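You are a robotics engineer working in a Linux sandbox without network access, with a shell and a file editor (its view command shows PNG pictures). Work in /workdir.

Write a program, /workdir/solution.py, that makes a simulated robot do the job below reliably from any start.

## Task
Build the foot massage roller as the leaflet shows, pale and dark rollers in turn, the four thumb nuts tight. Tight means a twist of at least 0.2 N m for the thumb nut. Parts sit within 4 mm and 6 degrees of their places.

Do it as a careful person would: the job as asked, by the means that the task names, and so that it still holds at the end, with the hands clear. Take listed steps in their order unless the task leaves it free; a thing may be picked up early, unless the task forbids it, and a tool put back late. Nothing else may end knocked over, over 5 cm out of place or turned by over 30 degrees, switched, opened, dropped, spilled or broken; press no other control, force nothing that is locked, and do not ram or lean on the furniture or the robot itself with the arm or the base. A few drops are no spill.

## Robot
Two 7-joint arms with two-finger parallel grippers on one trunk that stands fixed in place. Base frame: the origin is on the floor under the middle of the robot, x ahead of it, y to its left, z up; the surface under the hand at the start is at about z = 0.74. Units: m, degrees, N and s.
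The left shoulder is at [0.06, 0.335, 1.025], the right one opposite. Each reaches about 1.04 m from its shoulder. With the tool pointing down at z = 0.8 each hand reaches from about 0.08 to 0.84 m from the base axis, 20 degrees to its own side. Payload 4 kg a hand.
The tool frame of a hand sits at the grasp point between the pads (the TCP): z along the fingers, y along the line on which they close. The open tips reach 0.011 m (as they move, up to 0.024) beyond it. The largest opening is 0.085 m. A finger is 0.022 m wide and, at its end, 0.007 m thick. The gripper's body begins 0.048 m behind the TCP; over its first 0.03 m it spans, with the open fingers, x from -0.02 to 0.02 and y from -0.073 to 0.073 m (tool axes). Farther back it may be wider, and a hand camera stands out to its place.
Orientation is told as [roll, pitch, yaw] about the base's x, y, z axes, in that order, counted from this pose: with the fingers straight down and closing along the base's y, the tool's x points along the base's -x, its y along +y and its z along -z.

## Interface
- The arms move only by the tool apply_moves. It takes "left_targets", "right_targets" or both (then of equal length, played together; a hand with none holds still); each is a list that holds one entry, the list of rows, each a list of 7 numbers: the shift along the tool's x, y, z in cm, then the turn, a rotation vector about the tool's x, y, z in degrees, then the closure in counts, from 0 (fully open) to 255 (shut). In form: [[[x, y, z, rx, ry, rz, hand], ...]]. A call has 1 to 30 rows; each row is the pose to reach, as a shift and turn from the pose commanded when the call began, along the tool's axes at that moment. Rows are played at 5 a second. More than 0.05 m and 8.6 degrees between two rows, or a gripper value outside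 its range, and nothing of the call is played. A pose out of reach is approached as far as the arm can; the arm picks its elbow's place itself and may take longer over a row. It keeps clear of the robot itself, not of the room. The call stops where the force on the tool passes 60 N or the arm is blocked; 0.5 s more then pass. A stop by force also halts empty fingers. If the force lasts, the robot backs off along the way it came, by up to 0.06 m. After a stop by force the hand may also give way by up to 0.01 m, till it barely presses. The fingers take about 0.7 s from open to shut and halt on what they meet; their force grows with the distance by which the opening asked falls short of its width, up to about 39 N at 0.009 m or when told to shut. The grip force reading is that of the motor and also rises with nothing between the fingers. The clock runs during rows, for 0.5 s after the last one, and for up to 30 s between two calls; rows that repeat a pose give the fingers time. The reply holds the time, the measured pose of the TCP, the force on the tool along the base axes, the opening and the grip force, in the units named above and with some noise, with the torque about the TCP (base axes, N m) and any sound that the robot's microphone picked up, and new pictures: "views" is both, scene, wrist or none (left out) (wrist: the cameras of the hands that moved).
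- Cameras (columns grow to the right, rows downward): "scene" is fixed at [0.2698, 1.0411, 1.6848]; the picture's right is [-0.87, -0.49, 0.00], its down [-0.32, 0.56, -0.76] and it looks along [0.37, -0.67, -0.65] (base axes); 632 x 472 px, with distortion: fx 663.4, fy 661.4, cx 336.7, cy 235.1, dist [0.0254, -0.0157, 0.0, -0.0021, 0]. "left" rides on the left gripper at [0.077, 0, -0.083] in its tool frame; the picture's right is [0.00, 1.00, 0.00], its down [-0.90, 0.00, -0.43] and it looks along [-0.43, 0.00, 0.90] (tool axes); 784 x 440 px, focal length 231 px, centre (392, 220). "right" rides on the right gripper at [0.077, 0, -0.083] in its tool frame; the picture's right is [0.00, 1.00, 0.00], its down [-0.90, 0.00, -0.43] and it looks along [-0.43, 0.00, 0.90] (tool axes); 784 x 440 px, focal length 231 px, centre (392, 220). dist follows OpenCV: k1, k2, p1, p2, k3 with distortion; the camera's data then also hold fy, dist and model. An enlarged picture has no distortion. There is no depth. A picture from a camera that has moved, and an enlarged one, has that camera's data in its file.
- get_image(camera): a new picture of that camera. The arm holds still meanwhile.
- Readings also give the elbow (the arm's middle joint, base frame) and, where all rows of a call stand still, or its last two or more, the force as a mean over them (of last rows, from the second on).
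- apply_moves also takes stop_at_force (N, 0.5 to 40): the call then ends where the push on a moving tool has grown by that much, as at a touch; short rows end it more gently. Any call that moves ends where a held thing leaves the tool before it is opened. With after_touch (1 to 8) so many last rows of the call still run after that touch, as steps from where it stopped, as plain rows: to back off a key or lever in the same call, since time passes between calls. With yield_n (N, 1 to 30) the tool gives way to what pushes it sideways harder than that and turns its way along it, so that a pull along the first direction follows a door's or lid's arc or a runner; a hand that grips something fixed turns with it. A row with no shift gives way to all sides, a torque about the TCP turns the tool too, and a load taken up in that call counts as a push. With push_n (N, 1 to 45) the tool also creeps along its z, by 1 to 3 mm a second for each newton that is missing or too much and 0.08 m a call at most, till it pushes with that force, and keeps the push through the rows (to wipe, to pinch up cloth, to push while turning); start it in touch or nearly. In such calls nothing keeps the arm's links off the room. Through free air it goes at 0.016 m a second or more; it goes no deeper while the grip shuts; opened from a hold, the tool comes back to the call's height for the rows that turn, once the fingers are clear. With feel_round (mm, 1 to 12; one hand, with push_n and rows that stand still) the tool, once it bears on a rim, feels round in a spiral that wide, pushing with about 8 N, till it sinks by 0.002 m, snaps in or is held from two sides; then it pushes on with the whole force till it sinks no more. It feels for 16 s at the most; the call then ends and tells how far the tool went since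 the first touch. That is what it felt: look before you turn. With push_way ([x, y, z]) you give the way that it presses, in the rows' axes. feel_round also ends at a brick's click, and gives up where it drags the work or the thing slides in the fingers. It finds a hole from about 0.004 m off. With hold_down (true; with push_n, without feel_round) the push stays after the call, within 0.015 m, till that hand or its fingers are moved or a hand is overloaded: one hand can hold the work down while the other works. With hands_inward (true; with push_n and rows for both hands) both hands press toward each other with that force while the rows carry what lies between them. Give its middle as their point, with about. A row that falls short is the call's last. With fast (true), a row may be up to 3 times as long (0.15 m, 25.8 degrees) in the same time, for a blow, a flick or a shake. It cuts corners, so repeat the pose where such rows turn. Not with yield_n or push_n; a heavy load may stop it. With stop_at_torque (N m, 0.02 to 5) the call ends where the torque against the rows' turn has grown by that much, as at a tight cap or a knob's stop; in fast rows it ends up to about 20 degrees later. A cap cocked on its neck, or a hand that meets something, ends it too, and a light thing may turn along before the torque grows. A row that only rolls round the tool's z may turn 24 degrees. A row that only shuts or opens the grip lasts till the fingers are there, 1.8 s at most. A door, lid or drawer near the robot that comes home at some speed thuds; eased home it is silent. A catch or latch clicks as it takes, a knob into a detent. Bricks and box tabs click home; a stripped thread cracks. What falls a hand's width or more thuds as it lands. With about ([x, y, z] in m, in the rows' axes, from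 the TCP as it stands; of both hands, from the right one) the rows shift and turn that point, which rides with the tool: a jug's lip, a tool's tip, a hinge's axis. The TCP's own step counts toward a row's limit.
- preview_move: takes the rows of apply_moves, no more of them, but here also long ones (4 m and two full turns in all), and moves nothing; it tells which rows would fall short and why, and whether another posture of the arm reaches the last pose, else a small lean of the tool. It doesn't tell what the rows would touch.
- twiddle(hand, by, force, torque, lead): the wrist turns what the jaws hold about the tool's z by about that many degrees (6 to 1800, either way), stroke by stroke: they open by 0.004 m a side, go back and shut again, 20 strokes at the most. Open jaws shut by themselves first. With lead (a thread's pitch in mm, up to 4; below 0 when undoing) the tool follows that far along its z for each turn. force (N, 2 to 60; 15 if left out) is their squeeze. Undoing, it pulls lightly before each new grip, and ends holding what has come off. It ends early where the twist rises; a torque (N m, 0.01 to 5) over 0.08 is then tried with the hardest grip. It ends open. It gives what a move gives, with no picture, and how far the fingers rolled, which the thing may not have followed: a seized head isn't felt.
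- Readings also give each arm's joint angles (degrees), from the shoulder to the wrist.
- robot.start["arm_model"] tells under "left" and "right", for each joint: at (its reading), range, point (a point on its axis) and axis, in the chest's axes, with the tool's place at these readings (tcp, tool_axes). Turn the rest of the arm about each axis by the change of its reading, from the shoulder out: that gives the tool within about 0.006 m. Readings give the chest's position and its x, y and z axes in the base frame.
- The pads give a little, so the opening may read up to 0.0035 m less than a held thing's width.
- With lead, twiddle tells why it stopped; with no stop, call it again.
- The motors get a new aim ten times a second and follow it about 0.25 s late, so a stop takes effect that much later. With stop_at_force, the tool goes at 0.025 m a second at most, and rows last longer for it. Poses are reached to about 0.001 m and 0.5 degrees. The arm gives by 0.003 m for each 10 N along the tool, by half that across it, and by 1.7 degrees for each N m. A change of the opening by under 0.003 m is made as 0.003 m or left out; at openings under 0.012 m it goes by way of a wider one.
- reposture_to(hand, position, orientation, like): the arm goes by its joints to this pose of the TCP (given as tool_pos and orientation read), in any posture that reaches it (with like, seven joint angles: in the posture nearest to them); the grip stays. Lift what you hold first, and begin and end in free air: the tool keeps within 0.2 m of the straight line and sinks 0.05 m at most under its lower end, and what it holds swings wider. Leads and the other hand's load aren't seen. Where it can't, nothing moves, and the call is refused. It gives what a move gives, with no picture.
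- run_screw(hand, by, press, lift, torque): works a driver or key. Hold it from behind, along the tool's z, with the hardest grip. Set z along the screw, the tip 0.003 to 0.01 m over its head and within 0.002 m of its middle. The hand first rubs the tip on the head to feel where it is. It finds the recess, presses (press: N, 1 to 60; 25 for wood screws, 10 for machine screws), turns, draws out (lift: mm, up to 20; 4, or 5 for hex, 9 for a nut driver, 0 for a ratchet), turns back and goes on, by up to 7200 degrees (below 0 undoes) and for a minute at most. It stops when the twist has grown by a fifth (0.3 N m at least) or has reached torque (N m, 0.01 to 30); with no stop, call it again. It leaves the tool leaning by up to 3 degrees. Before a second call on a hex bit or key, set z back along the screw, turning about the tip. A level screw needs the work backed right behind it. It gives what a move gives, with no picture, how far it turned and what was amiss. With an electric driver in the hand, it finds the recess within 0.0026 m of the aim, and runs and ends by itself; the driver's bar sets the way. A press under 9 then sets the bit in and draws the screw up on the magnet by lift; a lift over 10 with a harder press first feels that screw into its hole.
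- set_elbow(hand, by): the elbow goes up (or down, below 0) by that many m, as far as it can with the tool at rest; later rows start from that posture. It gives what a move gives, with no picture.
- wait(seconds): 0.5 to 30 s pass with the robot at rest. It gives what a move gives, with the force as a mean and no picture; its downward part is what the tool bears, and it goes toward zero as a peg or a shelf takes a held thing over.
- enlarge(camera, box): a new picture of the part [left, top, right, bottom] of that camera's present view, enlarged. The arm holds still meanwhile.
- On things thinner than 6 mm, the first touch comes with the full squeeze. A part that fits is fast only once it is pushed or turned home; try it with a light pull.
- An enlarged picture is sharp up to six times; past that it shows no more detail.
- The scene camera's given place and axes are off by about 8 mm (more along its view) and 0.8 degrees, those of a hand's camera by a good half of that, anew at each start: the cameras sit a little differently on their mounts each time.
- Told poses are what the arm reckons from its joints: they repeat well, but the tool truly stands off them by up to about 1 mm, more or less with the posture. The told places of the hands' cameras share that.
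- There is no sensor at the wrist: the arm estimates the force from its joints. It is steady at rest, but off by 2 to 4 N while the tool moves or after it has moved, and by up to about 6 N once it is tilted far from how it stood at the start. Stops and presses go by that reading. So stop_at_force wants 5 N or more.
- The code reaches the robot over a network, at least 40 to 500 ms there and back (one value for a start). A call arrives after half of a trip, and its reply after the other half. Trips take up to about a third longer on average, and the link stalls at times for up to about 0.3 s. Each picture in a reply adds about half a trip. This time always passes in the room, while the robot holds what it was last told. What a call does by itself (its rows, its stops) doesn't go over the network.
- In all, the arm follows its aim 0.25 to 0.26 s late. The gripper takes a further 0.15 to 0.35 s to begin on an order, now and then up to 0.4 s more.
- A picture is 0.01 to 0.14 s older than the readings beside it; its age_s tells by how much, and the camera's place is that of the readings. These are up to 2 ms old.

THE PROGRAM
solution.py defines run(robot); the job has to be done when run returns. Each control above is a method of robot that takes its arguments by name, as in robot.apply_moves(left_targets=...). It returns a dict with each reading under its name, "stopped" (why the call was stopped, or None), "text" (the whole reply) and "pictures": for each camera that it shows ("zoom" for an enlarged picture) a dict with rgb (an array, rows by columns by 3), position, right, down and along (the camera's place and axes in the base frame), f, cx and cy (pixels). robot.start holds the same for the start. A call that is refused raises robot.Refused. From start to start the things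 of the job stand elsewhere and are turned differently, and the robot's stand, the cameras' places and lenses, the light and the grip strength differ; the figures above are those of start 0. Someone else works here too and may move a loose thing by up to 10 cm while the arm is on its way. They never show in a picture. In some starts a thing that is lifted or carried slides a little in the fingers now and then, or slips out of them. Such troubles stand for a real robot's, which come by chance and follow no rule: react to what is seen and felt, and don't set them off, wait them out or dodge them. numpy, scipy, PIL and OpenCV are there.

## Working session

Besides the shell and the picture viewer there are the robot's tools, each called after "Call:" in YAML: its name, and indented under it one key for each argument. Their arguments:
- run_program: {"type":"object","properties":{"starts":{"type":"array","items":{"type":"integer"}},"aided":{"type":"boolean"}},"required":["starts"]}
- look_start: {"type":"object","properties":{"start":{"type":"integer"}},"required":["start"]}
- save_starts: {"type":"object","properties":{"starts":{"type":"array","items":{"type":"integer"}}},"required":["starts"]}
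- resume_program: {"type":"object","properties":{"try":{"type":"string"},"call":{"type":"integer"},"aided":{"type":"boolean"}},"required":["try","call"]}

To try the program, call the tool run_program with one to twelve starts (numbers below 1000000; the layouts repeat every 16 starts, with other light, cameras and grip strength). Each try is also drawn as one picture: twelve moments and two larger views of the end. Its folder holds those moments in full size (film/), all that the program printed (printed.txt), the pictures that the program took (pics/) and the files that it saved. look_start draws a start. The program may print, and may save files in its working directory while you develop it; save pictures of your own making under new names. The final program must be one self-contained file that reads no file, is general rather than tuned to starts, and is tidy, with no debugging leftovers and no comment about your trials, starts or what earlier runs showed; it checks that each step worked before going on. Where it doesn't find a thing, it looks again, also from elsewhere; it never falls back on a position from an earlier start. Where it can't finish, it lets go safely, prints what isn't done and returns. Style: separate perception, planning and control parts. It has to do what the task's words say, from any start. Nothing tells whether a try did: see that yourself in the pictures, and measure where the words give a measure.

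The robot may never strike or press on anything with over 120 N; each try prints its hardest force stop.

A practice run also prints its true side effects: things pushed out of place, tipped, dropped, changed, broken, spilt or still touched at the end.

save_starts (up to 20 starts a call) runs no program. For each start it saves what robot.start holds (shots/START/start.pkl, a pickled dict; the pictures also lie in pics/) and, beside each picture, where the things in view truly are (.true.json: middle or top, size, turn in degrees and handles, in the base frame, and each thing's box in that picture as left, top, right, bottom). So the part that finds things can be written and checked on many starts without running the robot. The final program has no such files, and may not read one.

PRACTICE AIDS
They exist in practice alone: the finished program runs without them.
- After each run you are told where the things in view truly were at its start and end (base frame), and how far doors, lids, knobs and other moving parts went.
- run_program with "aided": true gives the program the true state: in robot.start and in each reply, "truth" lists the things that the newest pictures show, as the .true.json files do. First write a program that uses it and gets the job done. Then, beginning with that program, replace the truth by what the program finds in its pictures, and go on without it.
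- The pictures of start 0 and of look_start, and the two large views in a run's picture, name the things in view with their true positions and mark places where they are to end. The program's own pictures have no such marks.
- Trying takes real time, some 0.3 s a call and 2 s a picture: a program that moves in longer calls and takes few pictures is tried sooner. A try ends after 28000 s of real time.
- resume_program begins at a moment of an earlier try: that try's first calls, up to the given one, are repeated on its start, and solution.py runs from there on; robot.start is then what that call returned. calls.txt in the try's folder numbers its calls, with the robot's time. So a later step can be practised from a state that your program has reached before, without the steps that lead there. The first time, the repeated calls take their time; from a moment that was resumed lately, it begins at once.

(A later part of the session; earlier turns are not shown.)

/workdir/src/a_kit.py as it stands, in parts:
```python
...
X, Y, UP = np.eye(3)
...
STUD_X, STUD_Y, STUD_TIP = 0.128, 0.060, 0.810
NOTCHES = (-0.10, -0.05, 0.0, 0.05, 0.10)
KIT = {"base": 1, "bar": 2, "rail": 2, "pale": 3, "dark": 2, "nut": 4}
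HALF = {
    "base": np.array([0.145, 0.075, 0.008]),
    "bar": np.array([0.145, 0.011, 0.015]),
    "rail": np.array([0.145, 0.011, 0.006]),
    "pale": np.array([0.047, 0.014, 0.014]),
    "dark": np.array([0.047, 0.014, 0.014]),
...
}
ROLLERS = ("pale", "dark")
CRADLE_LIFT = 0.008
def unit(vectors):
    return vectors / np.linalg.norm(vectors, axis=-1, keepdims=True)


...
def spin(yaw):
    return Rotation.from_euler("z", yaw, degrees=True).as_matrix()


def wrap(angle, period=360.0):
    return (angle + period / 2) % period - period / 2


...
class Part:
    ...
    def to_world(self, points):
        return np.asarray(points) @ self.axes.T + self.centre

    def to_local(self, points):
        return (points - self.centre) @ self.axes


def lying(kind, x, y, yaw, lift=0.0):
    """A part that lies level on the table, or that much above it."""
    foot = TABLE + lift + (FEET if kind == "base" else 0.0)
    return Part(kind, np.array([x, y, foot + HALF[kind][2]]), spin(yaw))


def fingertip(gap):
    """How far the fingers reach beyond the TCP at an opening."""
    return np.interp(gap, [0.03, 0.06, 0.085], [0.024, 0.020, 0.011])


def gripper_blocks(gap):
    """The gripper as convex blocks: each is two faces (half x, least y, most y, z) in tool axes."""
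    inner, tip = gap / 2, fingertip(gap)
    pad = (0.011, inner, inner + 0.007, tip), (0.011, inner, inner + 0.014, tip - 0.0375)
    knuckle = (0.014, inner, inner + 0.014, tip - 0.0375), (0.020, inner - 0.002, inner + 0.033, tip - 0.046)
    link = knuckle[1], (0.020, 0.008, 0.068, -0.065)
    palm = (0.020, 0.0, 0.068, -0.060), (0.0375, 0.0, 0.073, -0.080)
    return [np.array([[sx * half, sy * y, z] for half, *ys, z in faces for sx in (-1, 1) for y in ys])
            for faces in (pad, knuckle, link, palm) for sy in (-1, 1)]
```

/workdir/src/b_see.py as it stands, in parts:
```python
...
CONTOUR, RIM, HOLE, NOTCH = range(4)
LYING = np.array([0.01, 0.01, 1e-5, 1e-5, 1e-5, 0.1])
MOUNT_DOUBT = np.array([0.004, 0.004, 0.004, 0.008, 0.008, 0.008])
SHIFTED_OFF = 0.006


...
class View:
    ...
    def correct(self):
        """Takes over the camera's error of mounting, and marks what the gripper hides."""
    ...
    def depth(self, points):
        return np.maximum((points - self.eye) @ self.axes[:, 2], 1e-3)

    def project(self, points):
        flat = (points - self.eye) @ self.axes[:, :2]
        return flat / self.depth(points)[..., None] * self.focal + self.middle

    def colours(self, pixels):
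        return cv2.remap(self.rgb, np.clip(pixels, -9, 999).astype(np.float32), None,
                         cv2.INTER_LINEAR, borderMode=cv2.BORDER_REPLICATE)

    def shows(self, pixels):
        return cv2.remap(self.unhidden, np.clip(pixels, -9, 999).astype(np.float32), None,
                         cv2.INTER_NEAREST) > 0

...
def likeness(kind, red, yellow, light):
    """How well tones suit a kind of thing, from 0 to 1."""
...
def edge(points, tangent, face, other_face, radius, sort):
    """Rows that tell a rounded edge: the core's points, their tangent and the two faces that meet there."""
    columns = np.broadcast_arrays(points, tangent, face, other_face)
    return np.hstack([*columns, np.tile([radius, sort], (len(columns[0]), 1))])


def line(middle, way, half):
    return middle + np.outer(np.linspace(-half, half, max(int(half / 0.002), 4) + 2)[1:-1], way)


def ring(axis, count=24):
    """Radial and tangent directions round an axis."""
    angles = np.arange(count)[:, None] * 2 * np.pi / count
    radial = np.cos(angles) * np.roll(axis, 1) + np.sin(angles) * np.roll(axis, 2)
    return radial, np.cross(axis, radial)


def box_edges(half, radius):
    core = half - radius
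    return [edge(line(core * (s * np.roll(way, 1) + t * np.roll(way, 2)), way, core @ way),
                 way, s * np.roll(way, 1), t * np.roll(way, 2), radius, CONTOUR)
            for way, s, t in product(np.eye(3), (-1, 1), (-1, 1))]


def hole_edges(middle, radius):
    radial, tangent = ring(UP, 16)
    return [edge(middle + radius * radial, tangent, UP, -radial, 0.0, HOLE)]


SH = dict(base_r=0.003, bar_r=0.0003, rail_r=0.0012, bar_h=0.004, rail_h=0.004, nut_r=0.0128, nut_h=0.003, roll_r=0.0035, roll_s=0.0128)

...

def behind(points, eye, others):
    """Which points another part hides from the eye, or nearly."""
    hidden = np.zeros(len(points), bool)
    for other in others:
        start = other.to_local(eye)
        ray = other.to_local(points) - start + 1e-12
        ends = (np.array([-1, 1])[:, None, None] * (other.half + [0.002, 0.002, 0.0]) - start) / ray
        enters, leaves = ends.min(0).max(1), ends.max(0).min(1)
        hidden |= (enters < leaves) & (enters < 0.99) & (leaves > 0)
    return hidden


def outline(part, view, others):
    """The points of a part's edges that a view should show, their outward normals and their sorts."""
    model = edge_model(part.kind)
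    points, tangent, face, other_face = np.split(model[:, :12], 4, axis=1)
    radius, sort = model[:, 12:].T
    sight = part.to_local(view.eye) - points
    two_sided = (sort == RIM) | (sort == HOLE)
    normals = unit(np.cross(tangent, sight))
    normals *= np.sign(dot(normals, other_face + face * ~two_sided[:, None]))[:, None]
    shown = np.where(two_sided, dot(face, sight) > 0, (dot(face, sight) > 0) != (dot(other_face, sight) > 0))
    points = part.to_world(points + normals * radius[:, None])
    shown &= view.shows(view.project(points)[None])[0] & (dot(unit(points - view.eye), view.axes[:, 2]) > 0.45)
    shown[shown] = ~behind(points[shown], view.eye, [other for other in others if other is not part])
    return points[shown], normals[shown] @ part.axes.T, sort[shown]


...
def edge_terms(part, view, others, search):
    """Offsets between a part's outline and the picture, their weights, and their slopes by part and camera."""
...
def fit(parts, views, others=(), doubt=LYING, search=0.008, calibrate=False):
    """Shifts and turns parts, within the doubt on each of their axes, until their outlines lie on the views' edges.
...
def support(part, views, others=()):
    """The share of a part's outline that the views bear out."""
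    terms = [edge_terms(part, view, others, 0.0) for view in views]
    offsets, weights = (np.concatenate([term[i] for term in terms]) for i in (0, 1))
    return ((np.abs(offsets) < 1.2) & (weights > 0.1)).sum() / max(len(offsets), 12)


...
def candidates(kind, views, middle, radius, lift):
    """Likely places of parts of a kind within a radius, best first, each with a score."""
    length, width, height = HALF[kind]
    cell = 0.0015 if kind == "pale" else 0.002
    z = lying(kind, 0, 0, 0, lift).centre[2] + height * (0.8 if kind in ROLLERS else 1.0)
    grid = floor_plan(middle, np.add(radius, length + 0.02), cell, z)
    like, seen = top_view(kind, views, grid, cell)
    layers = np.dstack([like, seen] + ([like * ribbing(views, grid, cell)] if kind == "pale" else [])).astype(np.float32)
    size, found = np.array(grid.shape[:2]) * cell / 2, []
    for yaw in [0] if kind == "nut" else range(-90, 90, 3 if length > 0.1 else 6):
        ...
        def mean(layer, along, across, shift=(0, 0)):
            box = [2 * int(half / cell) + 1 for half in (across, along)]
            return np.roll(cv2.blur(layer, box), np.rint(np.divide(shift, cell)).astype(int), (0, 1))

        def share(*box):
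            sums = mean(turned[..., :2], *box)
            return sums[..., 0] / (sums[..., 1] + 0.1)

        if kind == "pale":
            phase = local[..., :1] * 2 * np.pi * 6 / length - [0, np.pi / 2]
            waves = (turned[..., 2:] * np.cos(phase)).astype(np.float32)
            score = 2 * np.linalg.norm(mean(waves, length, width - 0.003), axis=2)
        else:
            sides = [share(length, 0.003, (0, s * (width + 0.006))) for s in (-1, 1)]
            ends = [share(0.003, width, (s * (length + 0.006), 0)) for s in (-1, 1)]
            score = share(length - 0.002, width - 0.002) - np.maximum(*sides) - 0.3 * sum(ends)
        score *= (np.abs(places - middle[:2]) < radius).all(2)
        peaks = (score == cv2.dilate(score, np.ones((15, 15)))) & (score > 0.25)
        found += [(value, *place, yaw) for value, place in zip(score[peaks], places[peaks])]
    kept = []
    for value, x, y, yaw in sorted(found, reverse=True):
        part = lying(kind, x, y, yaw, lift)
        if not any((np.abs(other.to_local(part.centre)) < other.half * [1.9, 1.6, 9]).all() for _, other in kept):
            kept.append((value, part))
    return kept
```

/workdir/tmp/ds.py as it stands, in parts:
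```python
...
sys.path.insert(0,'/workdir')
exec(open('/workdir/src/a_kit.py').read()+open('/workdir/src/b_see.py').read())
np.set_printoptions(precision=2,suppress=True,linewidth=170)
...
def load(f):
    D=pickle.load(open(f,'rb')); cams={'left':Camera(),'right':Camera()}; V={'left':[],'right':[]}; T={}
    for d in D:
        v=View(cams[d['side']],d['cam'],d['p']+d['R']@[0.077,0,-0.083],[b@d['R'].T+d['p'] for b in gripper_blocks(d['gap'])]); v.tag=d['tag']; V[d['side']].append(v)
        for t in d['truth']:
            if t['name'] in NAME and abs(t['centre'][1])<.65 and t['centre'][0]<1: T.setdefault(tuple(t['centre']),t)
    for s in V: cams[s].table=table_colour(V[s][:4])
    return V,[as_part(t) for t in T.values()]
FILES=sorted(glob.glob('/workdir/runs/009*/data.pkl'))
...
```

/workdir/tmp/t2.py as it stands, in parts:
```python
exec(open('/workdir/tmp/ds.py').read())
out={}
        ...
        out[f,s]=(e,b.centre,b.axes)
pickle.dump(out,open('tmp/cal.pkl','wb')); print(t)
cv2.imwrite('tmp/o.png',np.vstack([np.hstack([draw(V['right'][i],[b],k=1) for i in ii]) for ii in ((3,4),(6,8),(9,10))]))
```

View /workdir/tmp/o.png

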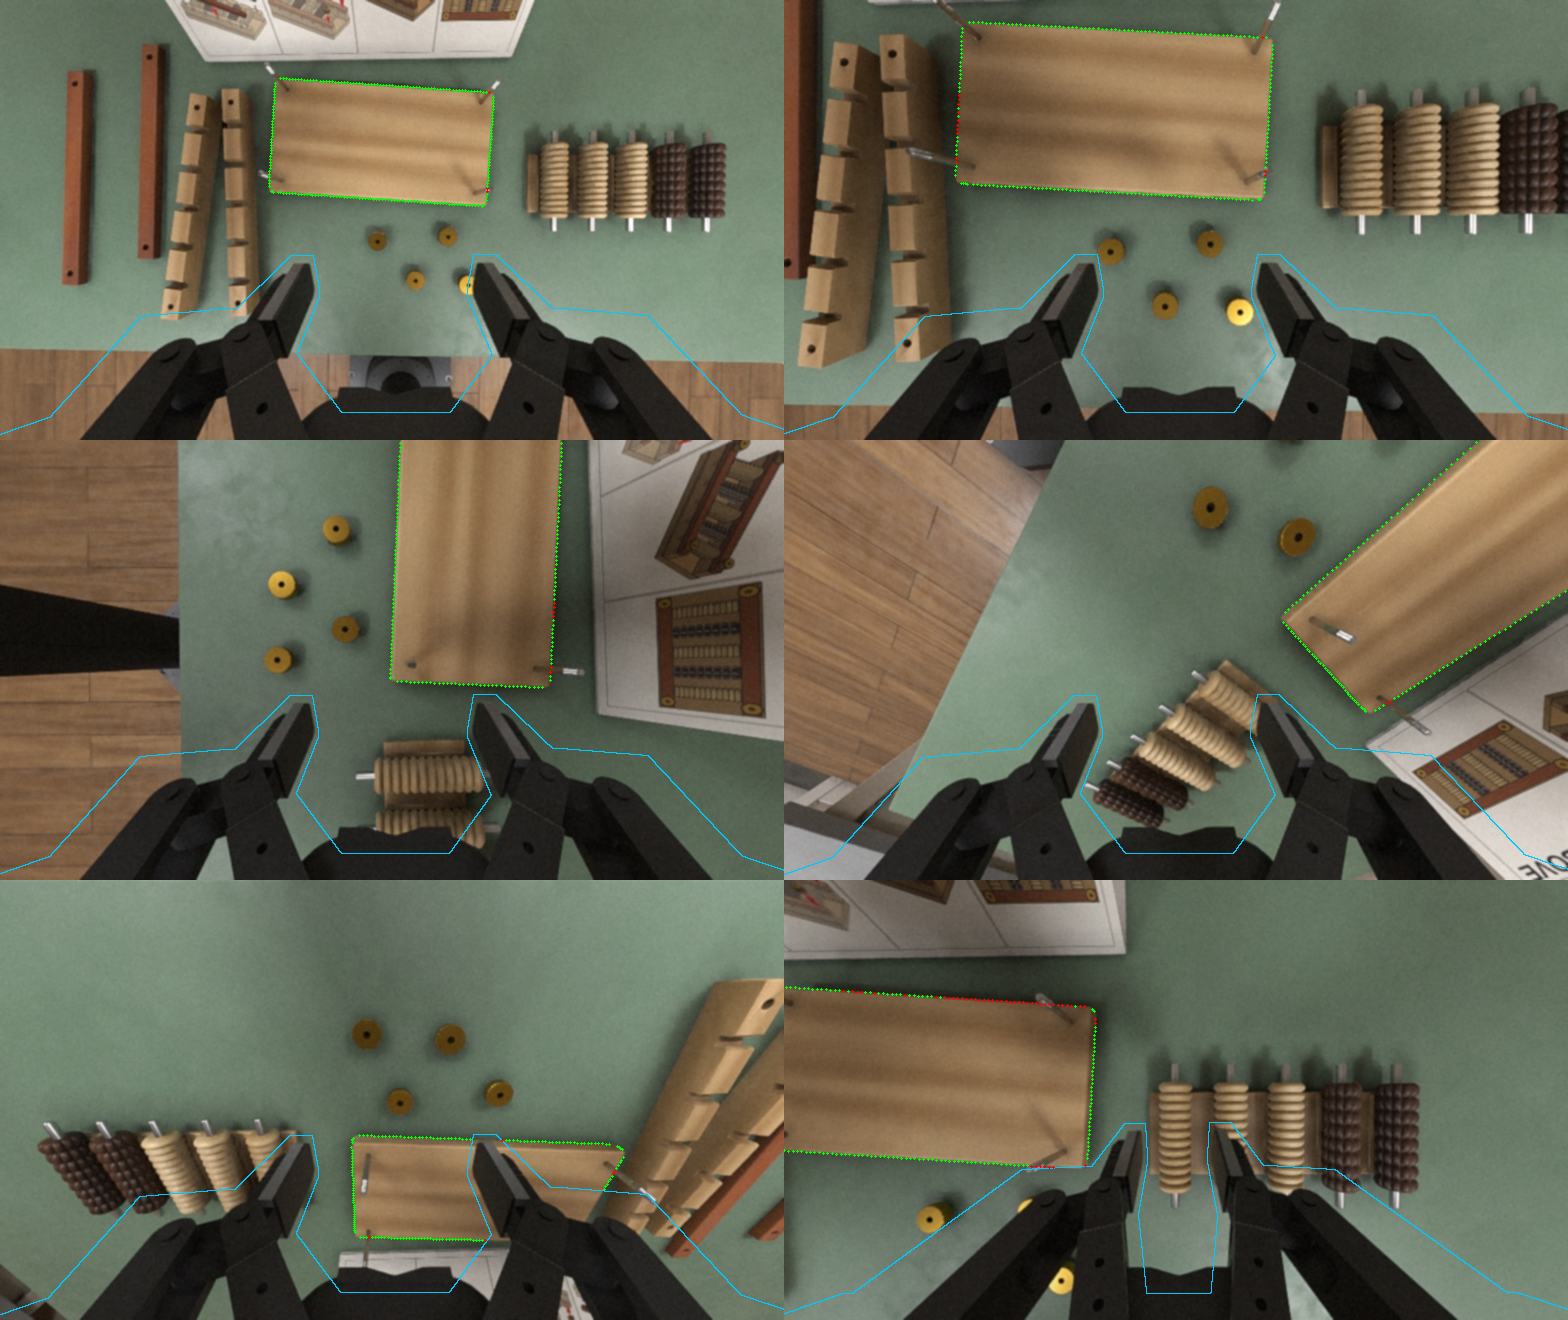

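```bash
cd /workdir && sed -i 's/palm = (0.020, 0.0, 0.068, -0.060), (0.0375, 0.0, 0.073, -0.080)/palm = (0.020, 0.0, 0.040, -0.050), (0.0375, 0.0, 0.073, -0.085)/; s/link = knuckle\[1\], (0.020, 0.008, 0.068, -0.065)/link = knuckle[1], (0.020, 0.008, 0.068, -0.070)/' src/a_kit.py && cat > tmp/t3.py <<'E'
exec(open('/workdir/tmp/ds.py').read())
for a in sys.argv[1:]: exec(a)
cal=pickle.load(open('tmp/cal.pkl','rb')); rec=[]; err={}
for f in FILES:
    V,T=load(f)
    for s in V:
        vs=V[s]; cam=vs[0].camera; cam.error=cal[f,s][0].copy(); cam.margin=.002
        for v in vs: v.correct()
        P=[replace(t) for t in T]
        big=[p for p in P if p.kind in('base','bar','rail')]
        fit(big,vs,P,search=0.003,calibrate=True)
        cal[f,s]=(cam.error.copy(),)
        for p,t in zip(P,T):
            for v in vs:
                if unit(v.eye-p.centre)[2]<0.6: continue
                q=replace(p); others=[o for o in P if o is not p]
                if p not in big:
                    fit([q],[v],others,search=.004)
                    if v.tag!='survey' and unit(v.eye-p.centre)[2]>0.9: err.setdefault(p.kind,[]).append([*t.to_local(q.centre)[:2]*1000,wrap(q.yaw-t.yaw)*(p.kind!='nut'),support(q,[v],others)])
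                pts,N,S=outline(q,v,others)
                if len(pts)<4: continue
                o,w,_,_=edge_terms(q,v,others,0); N=N@q.axes
                for i in np.nonzero((w>.2))[0]: rec.append((p.kind,S[i],abs(N[i,0])>abs(N[i,1]),N[i,2],o[i]*v.depth(pts[i])/v.focal*1000))
pickle.dump(cal,open('tmp/cal2.pkl','wb'))
from collections import defaultdict
G=defaultdict(lambda:defaultdict(list))
for k,S,e,nz,r in rec: G[k,int(S),'end' if e else 'side'][int(np.floor(nz/.25))].append(r)
for k in sorted(G): print(k,' '.join(f'{b*.25:+.2f}:{np.median(v):+.2f}({len(v)})' for b,v in sorted(G[k].items()) if len(v)>60))
for k,v in err.items(): v=np.array(v); print(k,len(v),'rms',np.sqrt((v[:,:3]**2).mean(0)),'max',abs(v[:,:3]).max(0),'sup',np.percentile(v[:,3],[0,10,50]))
E
python3 tmp/t3.py
```

```text
('bar', 0, 'end') -0.25:-0.47(588) +0.00:-0.36(820) +0.25:-0.27(682) +0.50:-0.18(650) +0.75:-0.05(82)
('bar', 0, 'side') -1.00:+0.20(132) -0.75:-0.19(5769) -0.50:-0.10(4939) -0.25:-0.05(4557) +0.00:+0.03(3359) +0.25:+0.01(3101) +0.50:-0.06(4438) +0.75:-0.38(1031)
('bar', 2, 'end') -0.75:+0.84(391) -0.50:+0.82(541) -0.25:+0.73(381) +0.00:+0.59(399) +0.25:+0.50(574) +0.50:+0.36(440) +0.75:+0.11(79)
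('bar', 2, 'side') -1.00:+1.05(71) -0.75:+0.84(481) -0.50:+0.72(441) -0.25:+0.63(391) +0.00:+0.55(391) +0.25:+0.41(461) +0.50:+0.26(508) +0.75:+0.04(100)
('bar', 3, 'end') +0.00:-0.53(2501) +0.25:-0.36(1869) +0.50:-0.03(702) +0.75:+0.16(99)
('base', 0, 'end') -0.75:-0.22(144) -0.50:-0.07(1061) -0.25:-0.14(1152) +0.00:+0.10(2362) +0.25:+0.21(2520) +0.50:+0.14(1605) +0.75:+0.05(1110)
('base', 0, 'side') -0.75:+0.09(1589) -0.50:+0.03(1016) -0.25:+0.12(5833) +0.00:+0.38(3431) +0.25:+0.46(4268) +0.50:+0.09(4145) +0.75:+0.22(1282)
('dark', 0, 'end') -0.50:+0.30(165) -0.25:+0.22(1252) +0.00:+0.34(2640) +0.25:+0.21(945) +0.50:-0.22(216)
('dark', 0, 'side') -0.50:+0.08(83) -0.25:+0.01(65) +0.00:+0.06(126) +0.25:-0.10(78) +0.50:-0.23(78)
('dark', 1, 'side') -0.75:-0.04(739) -0.50:-0.11(247) -0.25:+0.28(291) +0.00:+0.42(298) +0.25:+0.29(359) +0.50:+0.19(645) +0.75:+0.17(378)
('nut', 1, 'end') -0.75:-0.25(500) -0.50:+0.16(1426) -0.25:-0.16(1820) +0.00:-0.36(1648) +0.25:-0.22(1902) +0.50:-0.20(795)
('nut', 1, 'side') -1.00:+0.11(129) -0.75:-0.12(1187) -0.50:+0.16(1114) -0.25:-0.24(1463) +0.00:-0.42(1464) +0.25:-0.21(1359) +0.50:-0.20(1484) +0.75:-0.13(266)
('nut', 2, 'end') -0.75:-0.09(338) -0.50:+0.05(873) -0.25:+0.31(841) +0.00:+0.67(853) +0.25:+0.93(779) +0.50:+0.98(274)
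('nut', 2, 'side') -1.00:-0.56(100) -0.75:-0.22(736) -0.50:-0.03(673) -0.25:+0.33(760) +0.00:+0.67(729) +0.25:+0.90(582) +0.50:+1.08(490)
('pale', 0, 'end') -0.75:+0.30(189) -0.50:+0.22(516) -0.25:+0.34(2643) +0.00:+0.25(4776) +0.25:+0.39(1793) +0.50:+0.23(656) +0.75:+0.14(85)
('pale', 0, 'side') -0.75:+0.39(159) -0.50:+0.16(316) -0.25:+0.12(245) +0.00:+0.19(276) +0.25:+0.16(258) +0.50:+0.16(232) +0.75:-0.04(65)
('pale', 1, 'side') -1.00:+0.08(101) -0.75:+0.16(1451) -0.50:+0.18(968) -0.25:+0.24(657) +0.00:+0.38(569) +0.25:+0.29(641) +0.50:+0.39(1005) +0.75:+0.32(189)
('rail', 0, 'end') -0.25:-0.88(296) +0.00:-0.77(428) +0.25:-0.55(418) +0.50:-0.37(381) +0.75:-0.41(80)
('rail', 0, 'side') -1.00:-0.64(817) -0.75:-0.65(4928) -0.50:-0.69(1757) -0.25:-0.83(1859) +0.00:-0.14(3134) +0.25:-0.35(2290) +0.50:-0.36(4936) +0.75:-0.40(1954)
('rail', 2, 'end') -0.75:+0.88(275) -0.50:+0.66(401) -0.25:+0.55(264) +0.00:+0.29(279) +0.25:+0.12(426) +0.50:-0.04(323) +0.75:-0.29(99)
('rail', 2, 'side') -1.00:+1.09(122) -0.75:+0.84(434) -0.50:+0.61(307) -0.25:+0.46(273) +0.00:+0.29(252) +0.25:+0.04(290) +0.50:-0.13(443) +0.75:-0.32(149)
nut 145 rms [0.68 0.67 0.  ] max [1.74 2.12 0.  ] sup [0.   0.92 1.  ]
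pale 54 rms [0.69 0.82 0.89] max [1.95 2.07 2.91] sup [0.46 0.53 0.67]
dark 20 rms [0.67 0.98 1.02] max [1.53 2.12 2.18] sup [0.61 0.72 0.88]
```

```bash
cd /workdir && python3 - <<'E'
import re
s=open('src/b_see.py').read()
a=s.index("SH = dict("); b=s.index("def behind(")
s=s[:a]+'''def notch_edges(top):
    edges = []
    for notch, s in product(NOTCHES, (-1, 1)):
        chamfer = unit(UP - s * X)
        edges += [edge(line(top + (notch + s * 0.0064) * X, Y, 0.010), Y, UP, chamfer, 0.0, NOTCH),
                  edge(line(top + (notch + s * 0.0047) * X - 0.0017 * UP, Y, 0.010), Y, chamfer, -s * X, 0.0, NOTCH)]
    return edges


@cache
def edge_model(kind):
    """All edges of a kind of part that can show in a picture, in its own axes."""
    half = HALF[kind]
    top = half[2] * UP
    if kind == "base":
        edges = box_edges(half + [0.0001, 0.0002, 0.0], 0.003)
    elif kind in ROLLERS:
        radial, tangent = ring(X, 48)
        edges = [edge(s * 0.0438 * X + 0.0105 * radial, tangent, radial, s * X, 0.0035, CONTOUR) for s in (-1, 1)]
        edges += [edge(line(0, X, 0.043), X, UP, s * Y, 0.013, RIM) for s in (-1, 1)]
    elif kind == "nut":
        radial, tangent = ring(UP, 32)
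        edges = [edge(top - 0.0005 * UP + 0.0126 * radial, tangent, UP, radial, 0.0, RIM), hole_edge(top, 0.0025)]
    elif kind == "stud":
        radial, tangent = ring(UP, 16)
        edges = [edge(top - 0.001 * UP + 0.002 * radial, tangent, UP, radial, 0.001, CONTOUR)]
        edges += [edge(line(top - 0.005 * UP, UP, 0.004), UP, UP, way, half[0], RIM) for way in (X, -X, Y, -Y)]
    elif kind == "rail":
        edges = box_edges(half - [0.0006, 0.0003, 0.0001], 0.0015)
    else:
        box = np.vstack(box_edges(half - [0.0003, 0.0, 0.0], 0.0005))
        edges = [box[(np.abs(box[:, :1] - NOTCHES).min(1) > 0.009) | (box[:, 2] < 0)], *notch_edges(top)]
    if kind in BEAMS:
        edges += [hole_edge(top + s * STUD_X * X - 0.0008 * UP, 0.0035) for s in (-1, 1)]
    return np.vstack(edges)


'''+s[b:]
s=s.replace("def hole_edges(","def hole_edge(").replace("return [edge(middle + radius * radial, tangent, UP, -radial, 0.0, HOLE)]","return edge(middle + radius * radial, tangent, UP, -radial, 0.0, HOLE)")
s=s.replace("SHIFTED_OFF = 0.006\n","").replace("MOUNT_DOUBT = np.array([0.004, 0.004, 0.004,","MOUNT_DOUBT = np.array([0.004, 0.004, 0.008,")
s=s.replace('''LYING = np.array([0.01, 0.01, 1e-5, 1e-5, 1e-5, 0.1])
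''','''LYING = np.array([0.01, 0.01, 1e-5, 1e-5, 1e-5, 0.1])
ANYHOW = np.array([0.01, 0.01, 0.01, 1e-5, 0.1, 0.1])
RESTING = np.array([0.001, 0.001, 1e-5, 1e-5, 1e-5, 0.005])
''')
s=s.replace('''        if kind == "pale":
            phase''','''        ends = 0.3 * sum(share(0.003, width, (s * (length + 0.006), 0)) for s in (-1, 1))
        if kind == "pale":
            phase''').replace("score = 2 * np.linalg.norm(mean(waves, length, width - 0.003), axis=2)","score = 2 * np.linalg.norm(mean(waves, length, width - 0.003), axis=2) * (1 - ends)")
s=s.replace('''            ends = [share(0.003, width, (s * (length + 0.006), 0)) for s in (-1, 1)]
''','').replace("np.maximum(*sides) - 0.3 * sum(ends)","np.maximum(*sides) - ends")
s=s.replace("(score > 0.25)","(score > 0.2)")
s=s.replace('''        if not any((np.abs(other.to_local(part.centre)) < other.half * [1.9, 1.6, 9]).all() for _, other in kept):
            kept.append((value, part))
    return kept
''','''        if not any(part.overlaps(other) for other in kept):
            kept.append(part)
    return kept[:8]


def looks_right(part, views, others=()):
    """Whether a part's top has the colour of its kind, and a pale roller its ribs, in the view that shows it best."""
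    length, width, height = part.half
    if part.kind == "nut":
        local = ring(UP)[0] * 0.007 + height * UP
    else:
        local = np.vstack([line(0.9 * height * UP + s * 0.4 * width * Y, X, length) for s in (-1, 0, 1)])
        local = np.vstack([local + 0.0013 * step * X for step in (-1, 0, 1)])
    points = part.to_world(local)
    sights = [view.shows(view.project(points)[None])[0] & ~behind(points, view.eye, part, others) for view in views]
    view, shown = max(zip(views, sights), key=lambda pair: pair[1].sum() * unit(pair[0].eye - part.centre)[2])
    if shown.mean() < 0.2:
        return False
    tones = view.tones(view.colours(view.project(points[shown])[None])[0])
    if part.kind == "pale":
        waves = np.exp(2j * np.pi * local[shown, 0] * 6 / length)
        if abs(((tones[2] - tones[2].mean()) * waves).mean()) < 0.025:
            return False
    return likeness(part.kind, *tones).mean() > 0.5


def track(part, views, others, doubt=LYING, search=0.006):
    """Fits a part to the views if they show it near its place, and tells whether they do."""
    trial, others = replace(part), [other for other in others if other is not part]
    fit([trial], views, others, doubt, search)
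    if support(trial, views, others) < LEAST_SUPPORT[part.kind] or not looks_right(trial, views, others):
        return False
    part.centre, part.axes = trial.centre, trial.axes
    return True
''')
s=s.replace('"""Likely places of parts of a kind within a radius, best first, each with a score."""','"""Likely places of parts of a kind that lie at some height within a radius, best first."""')
s=s.replace("def behind(points, eye, others):","def behind(points, eye, part, others):").replace('"""Which points another part hides from the eye, or nearly."""','"""Which points of a part the others hide from the eye, or nearly."""')
s=s.replace('''    for other in others:
        start''','''    for other in (other for other in others if other is not part):
        start''').replace("~behind(points[shown], view.eye, [other for other in others if other is not part])","~behind(points[shown], view.eye, part, others)")
s=s.replace("MOUNT_DOUBT =",'LEAST_SUPPORT = {"base": 0.6, "bar": 0.55, "rail": 0.55, "pale": 0.35, "dark": 0.45, "nut": 0.55}\nMOUNT_DOUBT =')
open('src/b_see.py','w').write(s)
s=open('src/a_kit.py').read()
s=s.replace('ROLLERS = ("pale", "dark")','BEAMS, ROLLERS = ("bar", "rail"), ("pale", "dark")')
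s=s.replace('''        return (points - self.centre) @ self.axes
''','''        return (points - self.centre) @ self.axes

    @property
    def top(self):
        return self.centre[2] + np.abs(self.axes[2]) @ self.half

    @property
    def foot(self):
        return 2 * self.centre[2] - self.top

    def rim(self):
        """Points round the part's footprint."""
        corners = np.array([[1, 1, 0], [-1, 1, 0], [-1, -1, 0], [1, -1, 0]]) * self.half
        return self.to_world(np.linspace(corners, np.roll(corners, 1, 0), int(self.half[0] / 0.01) + 2).reshape(-1, 3))

    def distance(self, points):
        """How far points lie from the part's footprint as seen from above; below 0 inside it."""
        flat = np.abs((points - self.centre) @ spin(self.yaw))[..., :2]
        if self.kind == "nut":
            return np.linalg.norm(flat, axis=-1) - self.half[0]
        beyond = flat - self.half[:2]
        return np.linalg.norm(np.maximum(beyond, 0), axis=-1) + np.minimum(beyond.max(-1), 0)

    def spacing(self, other):
        return min(self.distance(other.rim()).min(), other.distance(self.rim()).min())

    def overlaps(self, other):
        """Whether two parts would take up the same room."""
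        spine = self.to_world(np.outer(np.linspace(-0.8, 0.8, 25), self.half[0] * X))
        return other.distance(spine).min() < 0.003 and min(self.top, other.top) - max(self.foot, other.foot) > 0.007
''')
open('src/a_kit.py','w').write(s)
E
cat > tmp/t4.py <<'E'
exec(open('/workdir/tmp/ds.py').read())
cal=pickle.load(open('tmp/cal.pkl','rb'))
for f in FILES:
    V,T=load(f); views=V['left'][:4]+V['right'][:4]; print(f[14:27],end=' ')
    for s in V:
        cam=V[s][0].camera; cam.error=cal[f,s][0].copy(); cam.margin=.002
        for v in V[s]: v.correct()
    known=[]
    for k,n in KIT.items():
        C=candidates(k,views,np.array([.72,.05]),np.array([.22,.55]),CRADLE_LIFT if k in ROLLERS else 0)
        print(k,end=' ')
        for p in C:
            if any(p.overlaps(o) for o in known): continue
            vs=sorted(views,key=lambda v:np.linalg.norm(v.eye-p.centre))[:3]
            ok=track(p,vs,known,search=.008)
            q=min((q for q in T if q.kind==k),key=lambda q:np.linalg.norm(q.centre-p.centre)); d=np.linalg.norm(q.centre-p.centre)*1000
            print(f'{"" if ok else "X"}{d:.0f}/{support(p,vs,known):.2f}',end=' ')
            if ok: known.append(p)
    print(len(known))
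E
python3 tmp/t4.py; python3 tmp/t3.py
```

```text
009_start101/ base 1/0.97 X340/0.00 X622/0.00 X246/0.03 X564/0.00 bar 1/0.97 1/0.97 X309/0.04 X211/0.06 rail 2/0.97 2/0.88 pale 2/0.90 1/0.84 1/0.81 dark 1/0.78 0/0.82 nut 1/0.96 1/1.00 0/0.95 0/1.00 14
009_start102/ base 0/0.99 X352/0.00 X238/0.08 bar 0/0.90 0/0.89 X720/0.07 X169/0.11 X476/0.07 X352/0.01 rail 1/1.00 0/0.83 pale 2/0.82 1/0.75 2/0.79 dark 1/0.80 2/0.81 nut 1/0.99 1/1.00 1/0.99 0/0.97 14
009_start103/ base 0/0.98 X596/0.00 X329/0.00 X582/0.01 X245/0.02 bar 0/0.99 1/0.99 rail 1/0.95 0/1.00 pale 0/0.87 1/0.83 1/0.85 dark 2/0.71 1/0.79 nut 0/1.00 1/1.00 1/0.85 1/1.00 14
009_start107/ base 1/1.00 X324/0.00 X238/0.06 bar 0/0.98 0/0.98 X774/0.06 X297/0.06 X219/0.01 rail 0/0.94 0/0.98 pale 1/0.79 1/0.84 1/0.85 dark 1/0.76 1/0.80 nut 1/0.98 1/0.80 2/0.97 1/0.99 14
009_start109/ base 1/0.99 X329/0.00 X235/0.05 bar 1/0.99 1/0.96 X359/0.06 X751/0.03 X229/0.11 rail 1/0.97 1/0.98 pale 1/0.92 1/0.95 1/0.86 dark 0/0.88 0/0.88 nut 1/1.00 1/1.00 1/1.00 1/0.95 14
009_start110/ base 2/0.98 X332/0.00 X238/0.07 bar 2/0.99 1/0.92 rail 2/0.94 2/0.99 pale 2/0.78 1/0.80 0/0.86 dark 1/0.76 1/0.79 nut 1/1.00 1/1.00 1/0.94 1/0.97 14
009_start111/ base 2/0.98 X342/0.05 X260/0.09 bar 2/0.99 2/0.99 X536/0.09 rail 2/0.96 3/0.98 pale 1/0.74 1/0.88 1/0.78 dark 1/0.88 1/0.82 nut 2/1.00 1/0.98 1/0.99 0/0.71 14
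009_start96/d base 0/0.99 X328/0.00 X281/0.24 X562/0.00 bar 1/0.97 1/0.97 X271/0.06 X480/0.00 X761/0.02 X183/0.09 rail 1/0.98 1/0.90 pale 1/0.86 1/0.94 1/0.94 dark 2/0.81 1/0.85 nut 1/0.96 0/1.00 0/0.91 0/0.97 14
009_start97/d base 0/0.99 X327/0.01 X547/0.05 X243/0.02 X606/0.00 bar 0/1.00 0/0.99 X771/0.03 rail 1/0.97 0/0.97 pale 0/0.87 0/0.83 1/0.79 dark 1/0.91 1/0.85 nut 0/1.00 1/1.00 0/1.00 1/0.94 14
009_start98/d base 0/0.98 X561/0.00 X317/0.00 X246/0.06 bar 1/0.99 1/0.99 X751/0.03 X473/0.07 rail 0/1.00 1/1.00 pale 0/0.89 1/0.87 1/0.85 dark 2/0.85 1/0.92 nut 1/1.00 1/0.87 1/1.00 1/0.96 14
('bar', 0, 'end') -0.25:-0.02(737) +0.00:-0.11(782) +0.25:+0.05(692) +0.50:+0.03(659) +0.75:-0.03(83)
('bar', 0, 'side') -1.00:+0.34(133) -0.75:-0.04(5787) -0.50:-0.01(4947) -0.25:-0.01(4592) +0.00:+0.05(3227) +0.25:+0.04(2988) +0.50:-0.05(4266) +0.75:-0.33(1054)
('bar', 2, 'end') -1.00:-0.23(74) -0.75:-0.02(448) -0.50:+0.07(589) -0.25:+0.13(390) +0.00:+0.19(397) +0.25:+0.28(574) +0.50:+0.32(435) +0.75:+0.42(83)
('bar', 2, 'side') -1.00:-0.21(110) -0.75:-0.15(560) -0.50:-0.04(464) -0.25:+0.06(414) +0.00:+0.13(410) +0.25:+0.20(474) +0.50:+0.37(520) +0.75:+0.41(94)
('bar', 3, 'end') +0.00:-0.38(2602) +0.25:-0.20(1893) +0.50:+0.12(699) +0.75:+0.31(99)
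('base', 0, 'end') -0.75:-0.27(144) -0.50:-0.13(1063) -0.25:-0.18(1199) +0.00:+0.06(2354) +0.25:+0.14(2483) +0.50:-0.01(1607) +0.75:-0.06(1111)
('base', 0, 'side') -0.75:-0.02(1609) -0.50:-0.10(1031) -0.25:-0.04(6006) +0.00:+0.24(3376) +0.25:+0.24(4264) +0.50:-0.11(4251) +0.75:+0.01(1285)
('dark', 0, 'end') -0.50:+0.04(153) -0.25:+0.04(1232) +0.00:+0.15(2642) +0.25:-0.00(965) +0.50:-0.41(224)
('dark', 0, 'side') -0.50:+0.13(83) -0.25:-0.04(67) +0.00:-0.05(130) +0.25:-0.22(80) +0.50:-0.45(81)
('dark', 1, 'side') -0.75:-0.09(660) -0.50:-0.01(215) -0.25:+0.28(315) +0.00:+0.40(326) +0.25:+0.23(364) +0.50:+0.15(735) +0.75:+0.18(355)
('nut', 1, 'end') -0.75:-0.10(516) -0.50:+0.38(1428) -0.25:+0.06(1827) +0.00:-0.15(1643) +0.25:-0.05(1881) +0.50:-0.04(797)
('nut', 1, 'side') -1.00:+0.42(134) -0.75:+0.13(1210) -0.50:+0.37(1110) -0.25:-0.01(1457) +0.00:-0.20(1471) +0.25:-0.04(1377) +0.50:-0.07(1473) +0.75:-0.01(273)
('nut', 2, 'end') -0.75:-0.14(329) -0.50:-0.20(853) -0.25:-0.12(838) +0.00:+0.08(859) +0.25:+0.18(840) +0.50:+0.12(327)
('nut', 2, 'side') -1.00:-0.34(100) -0.75:-0.22(742) -0.50:-0.27(655) -0.25:-0.09(754) +0.00:+0.10(731) +0.25:+0.17(646) +0.50:+0.25(697) +0.75:+0.44(92)
('pale', 0, 'end') -0.75:+0.34(219) -0.50:+0.19(547) -0.25:+0.25(2675) +0.00:+0.20(4930) +0.25:+0.25(2048) +0.50:+0.14(709) +0.75:+0.13(91)
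('pale', 0, 'side') -0.75:+0.52(162) -0.50:+0.29(325) -0.25:+0.17(255) +0.00:+0.22(288) +0.25:+0.16(294) +0.50:+0.13(262) +0.75:+0.05(73)
('pale', 1, 'side') -1.00:+0.13(119) -0.75:+0.27(1524) -0.50:+0.14(999) -0.25:+0.22(703) +0.00:+0.40(629) +0.25:+0.31(771) +0.50:+0.43(1243) +0.75:+0.40(202)
('rail', 0, 'end') -0.25:-0.17(332) +0.00:-0.02(493) +0.25:+0.12(434) +0.50:+0.17(376) +0.75:-0.00(77)
('rail', 0, 'side') -1.00:+0.10(849) -0.75:-0.01(4998) -0.50:-0.27(2073) -0.25:-0.55(2083) +0.00:+0.17(3136) +0.25:+0.07(2356) +0.50:+0.03(4970) +0.75:+0.03(1885)
('rail', 2, 'end') -1.00:+0.34(110) -0.75:+0.08(346) -0.50:-0.10(429) -0.25:-0.03(279) +0.00:-0.10(296) +0.25:-0.17(427) +0.50:-0.12(336) +0.75:-0.07(112)
('rail', 2, 'side') -1.00:-0.02(155) -0.75:-0.12(425) -0.50:-0.18(298) -0.25:-0.19(261) +0.00:-0.10(236) +0.25:-0.18(293) +0.50:-0.05(434) +0.75:-0.01(136)
nut 145 rms [0.59 0.57 0.  ] max [1.57 1.66 0.  ] sup [0.   0.91 1.  ]
pale 54 rms [0.59 0.75 0.77] max [1.65 2.17 2.91] sup [0.54 0.64 0.73]
dark 20 rms [0.6  0.91 0.79] max [1.34 2.07 1.47] sup [0.76 0.77 0.83]
```

```bash
cd /workdir
df -h . | tail -1; du -sh runs; head -12 runs/009_start96/calls.txt | cut -c1-150; ls runs/009_start96/pics | head -12 | tr '\n' ' '; grep -n "twiddle" -B8 runs/007_start8/calls.txt | sed -n 10,22p | cut -c1-260
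```

```text
/dev/vda        252G  2.4G   79G   3% /
946M	runs
1 3.9 s reposture_to
2 7.5 s reposture_to
3 11.2 s apply_moves
4 13.1 s apply_moves
5 14.9 s apply_moves
6 16.7 s apply_moves
7 18.3 s apply_moves
8 20.8 s apply_moves
9 23.2 s apply_moves
10 25.0 s apply_moves
11 27.6 s apply_moves
12 30.3 s apply_moves
000_left.json 000_left.png 000_right.json 000_right.png 000_scene.json 000_scene.png 004_left.json 004_left.png 005_left.json 005_left.png 007_left.json 007_left.png --
381-381 447.6 s get_image
382-382 449.8 s apply_moves
383-383 450.7 s apply_moves
384-384 451.6 s apply_moves
385-385 451.9 s get_image
386-386 452.2 s get_image
387-387 452.6 s enlarge
388-388 454.8 s apply_moves
389:389 516.3 s twiddle
390-390 516.5 s get_image
391:391 589.7 s twiddle
392-392 589.9 s get_image
```

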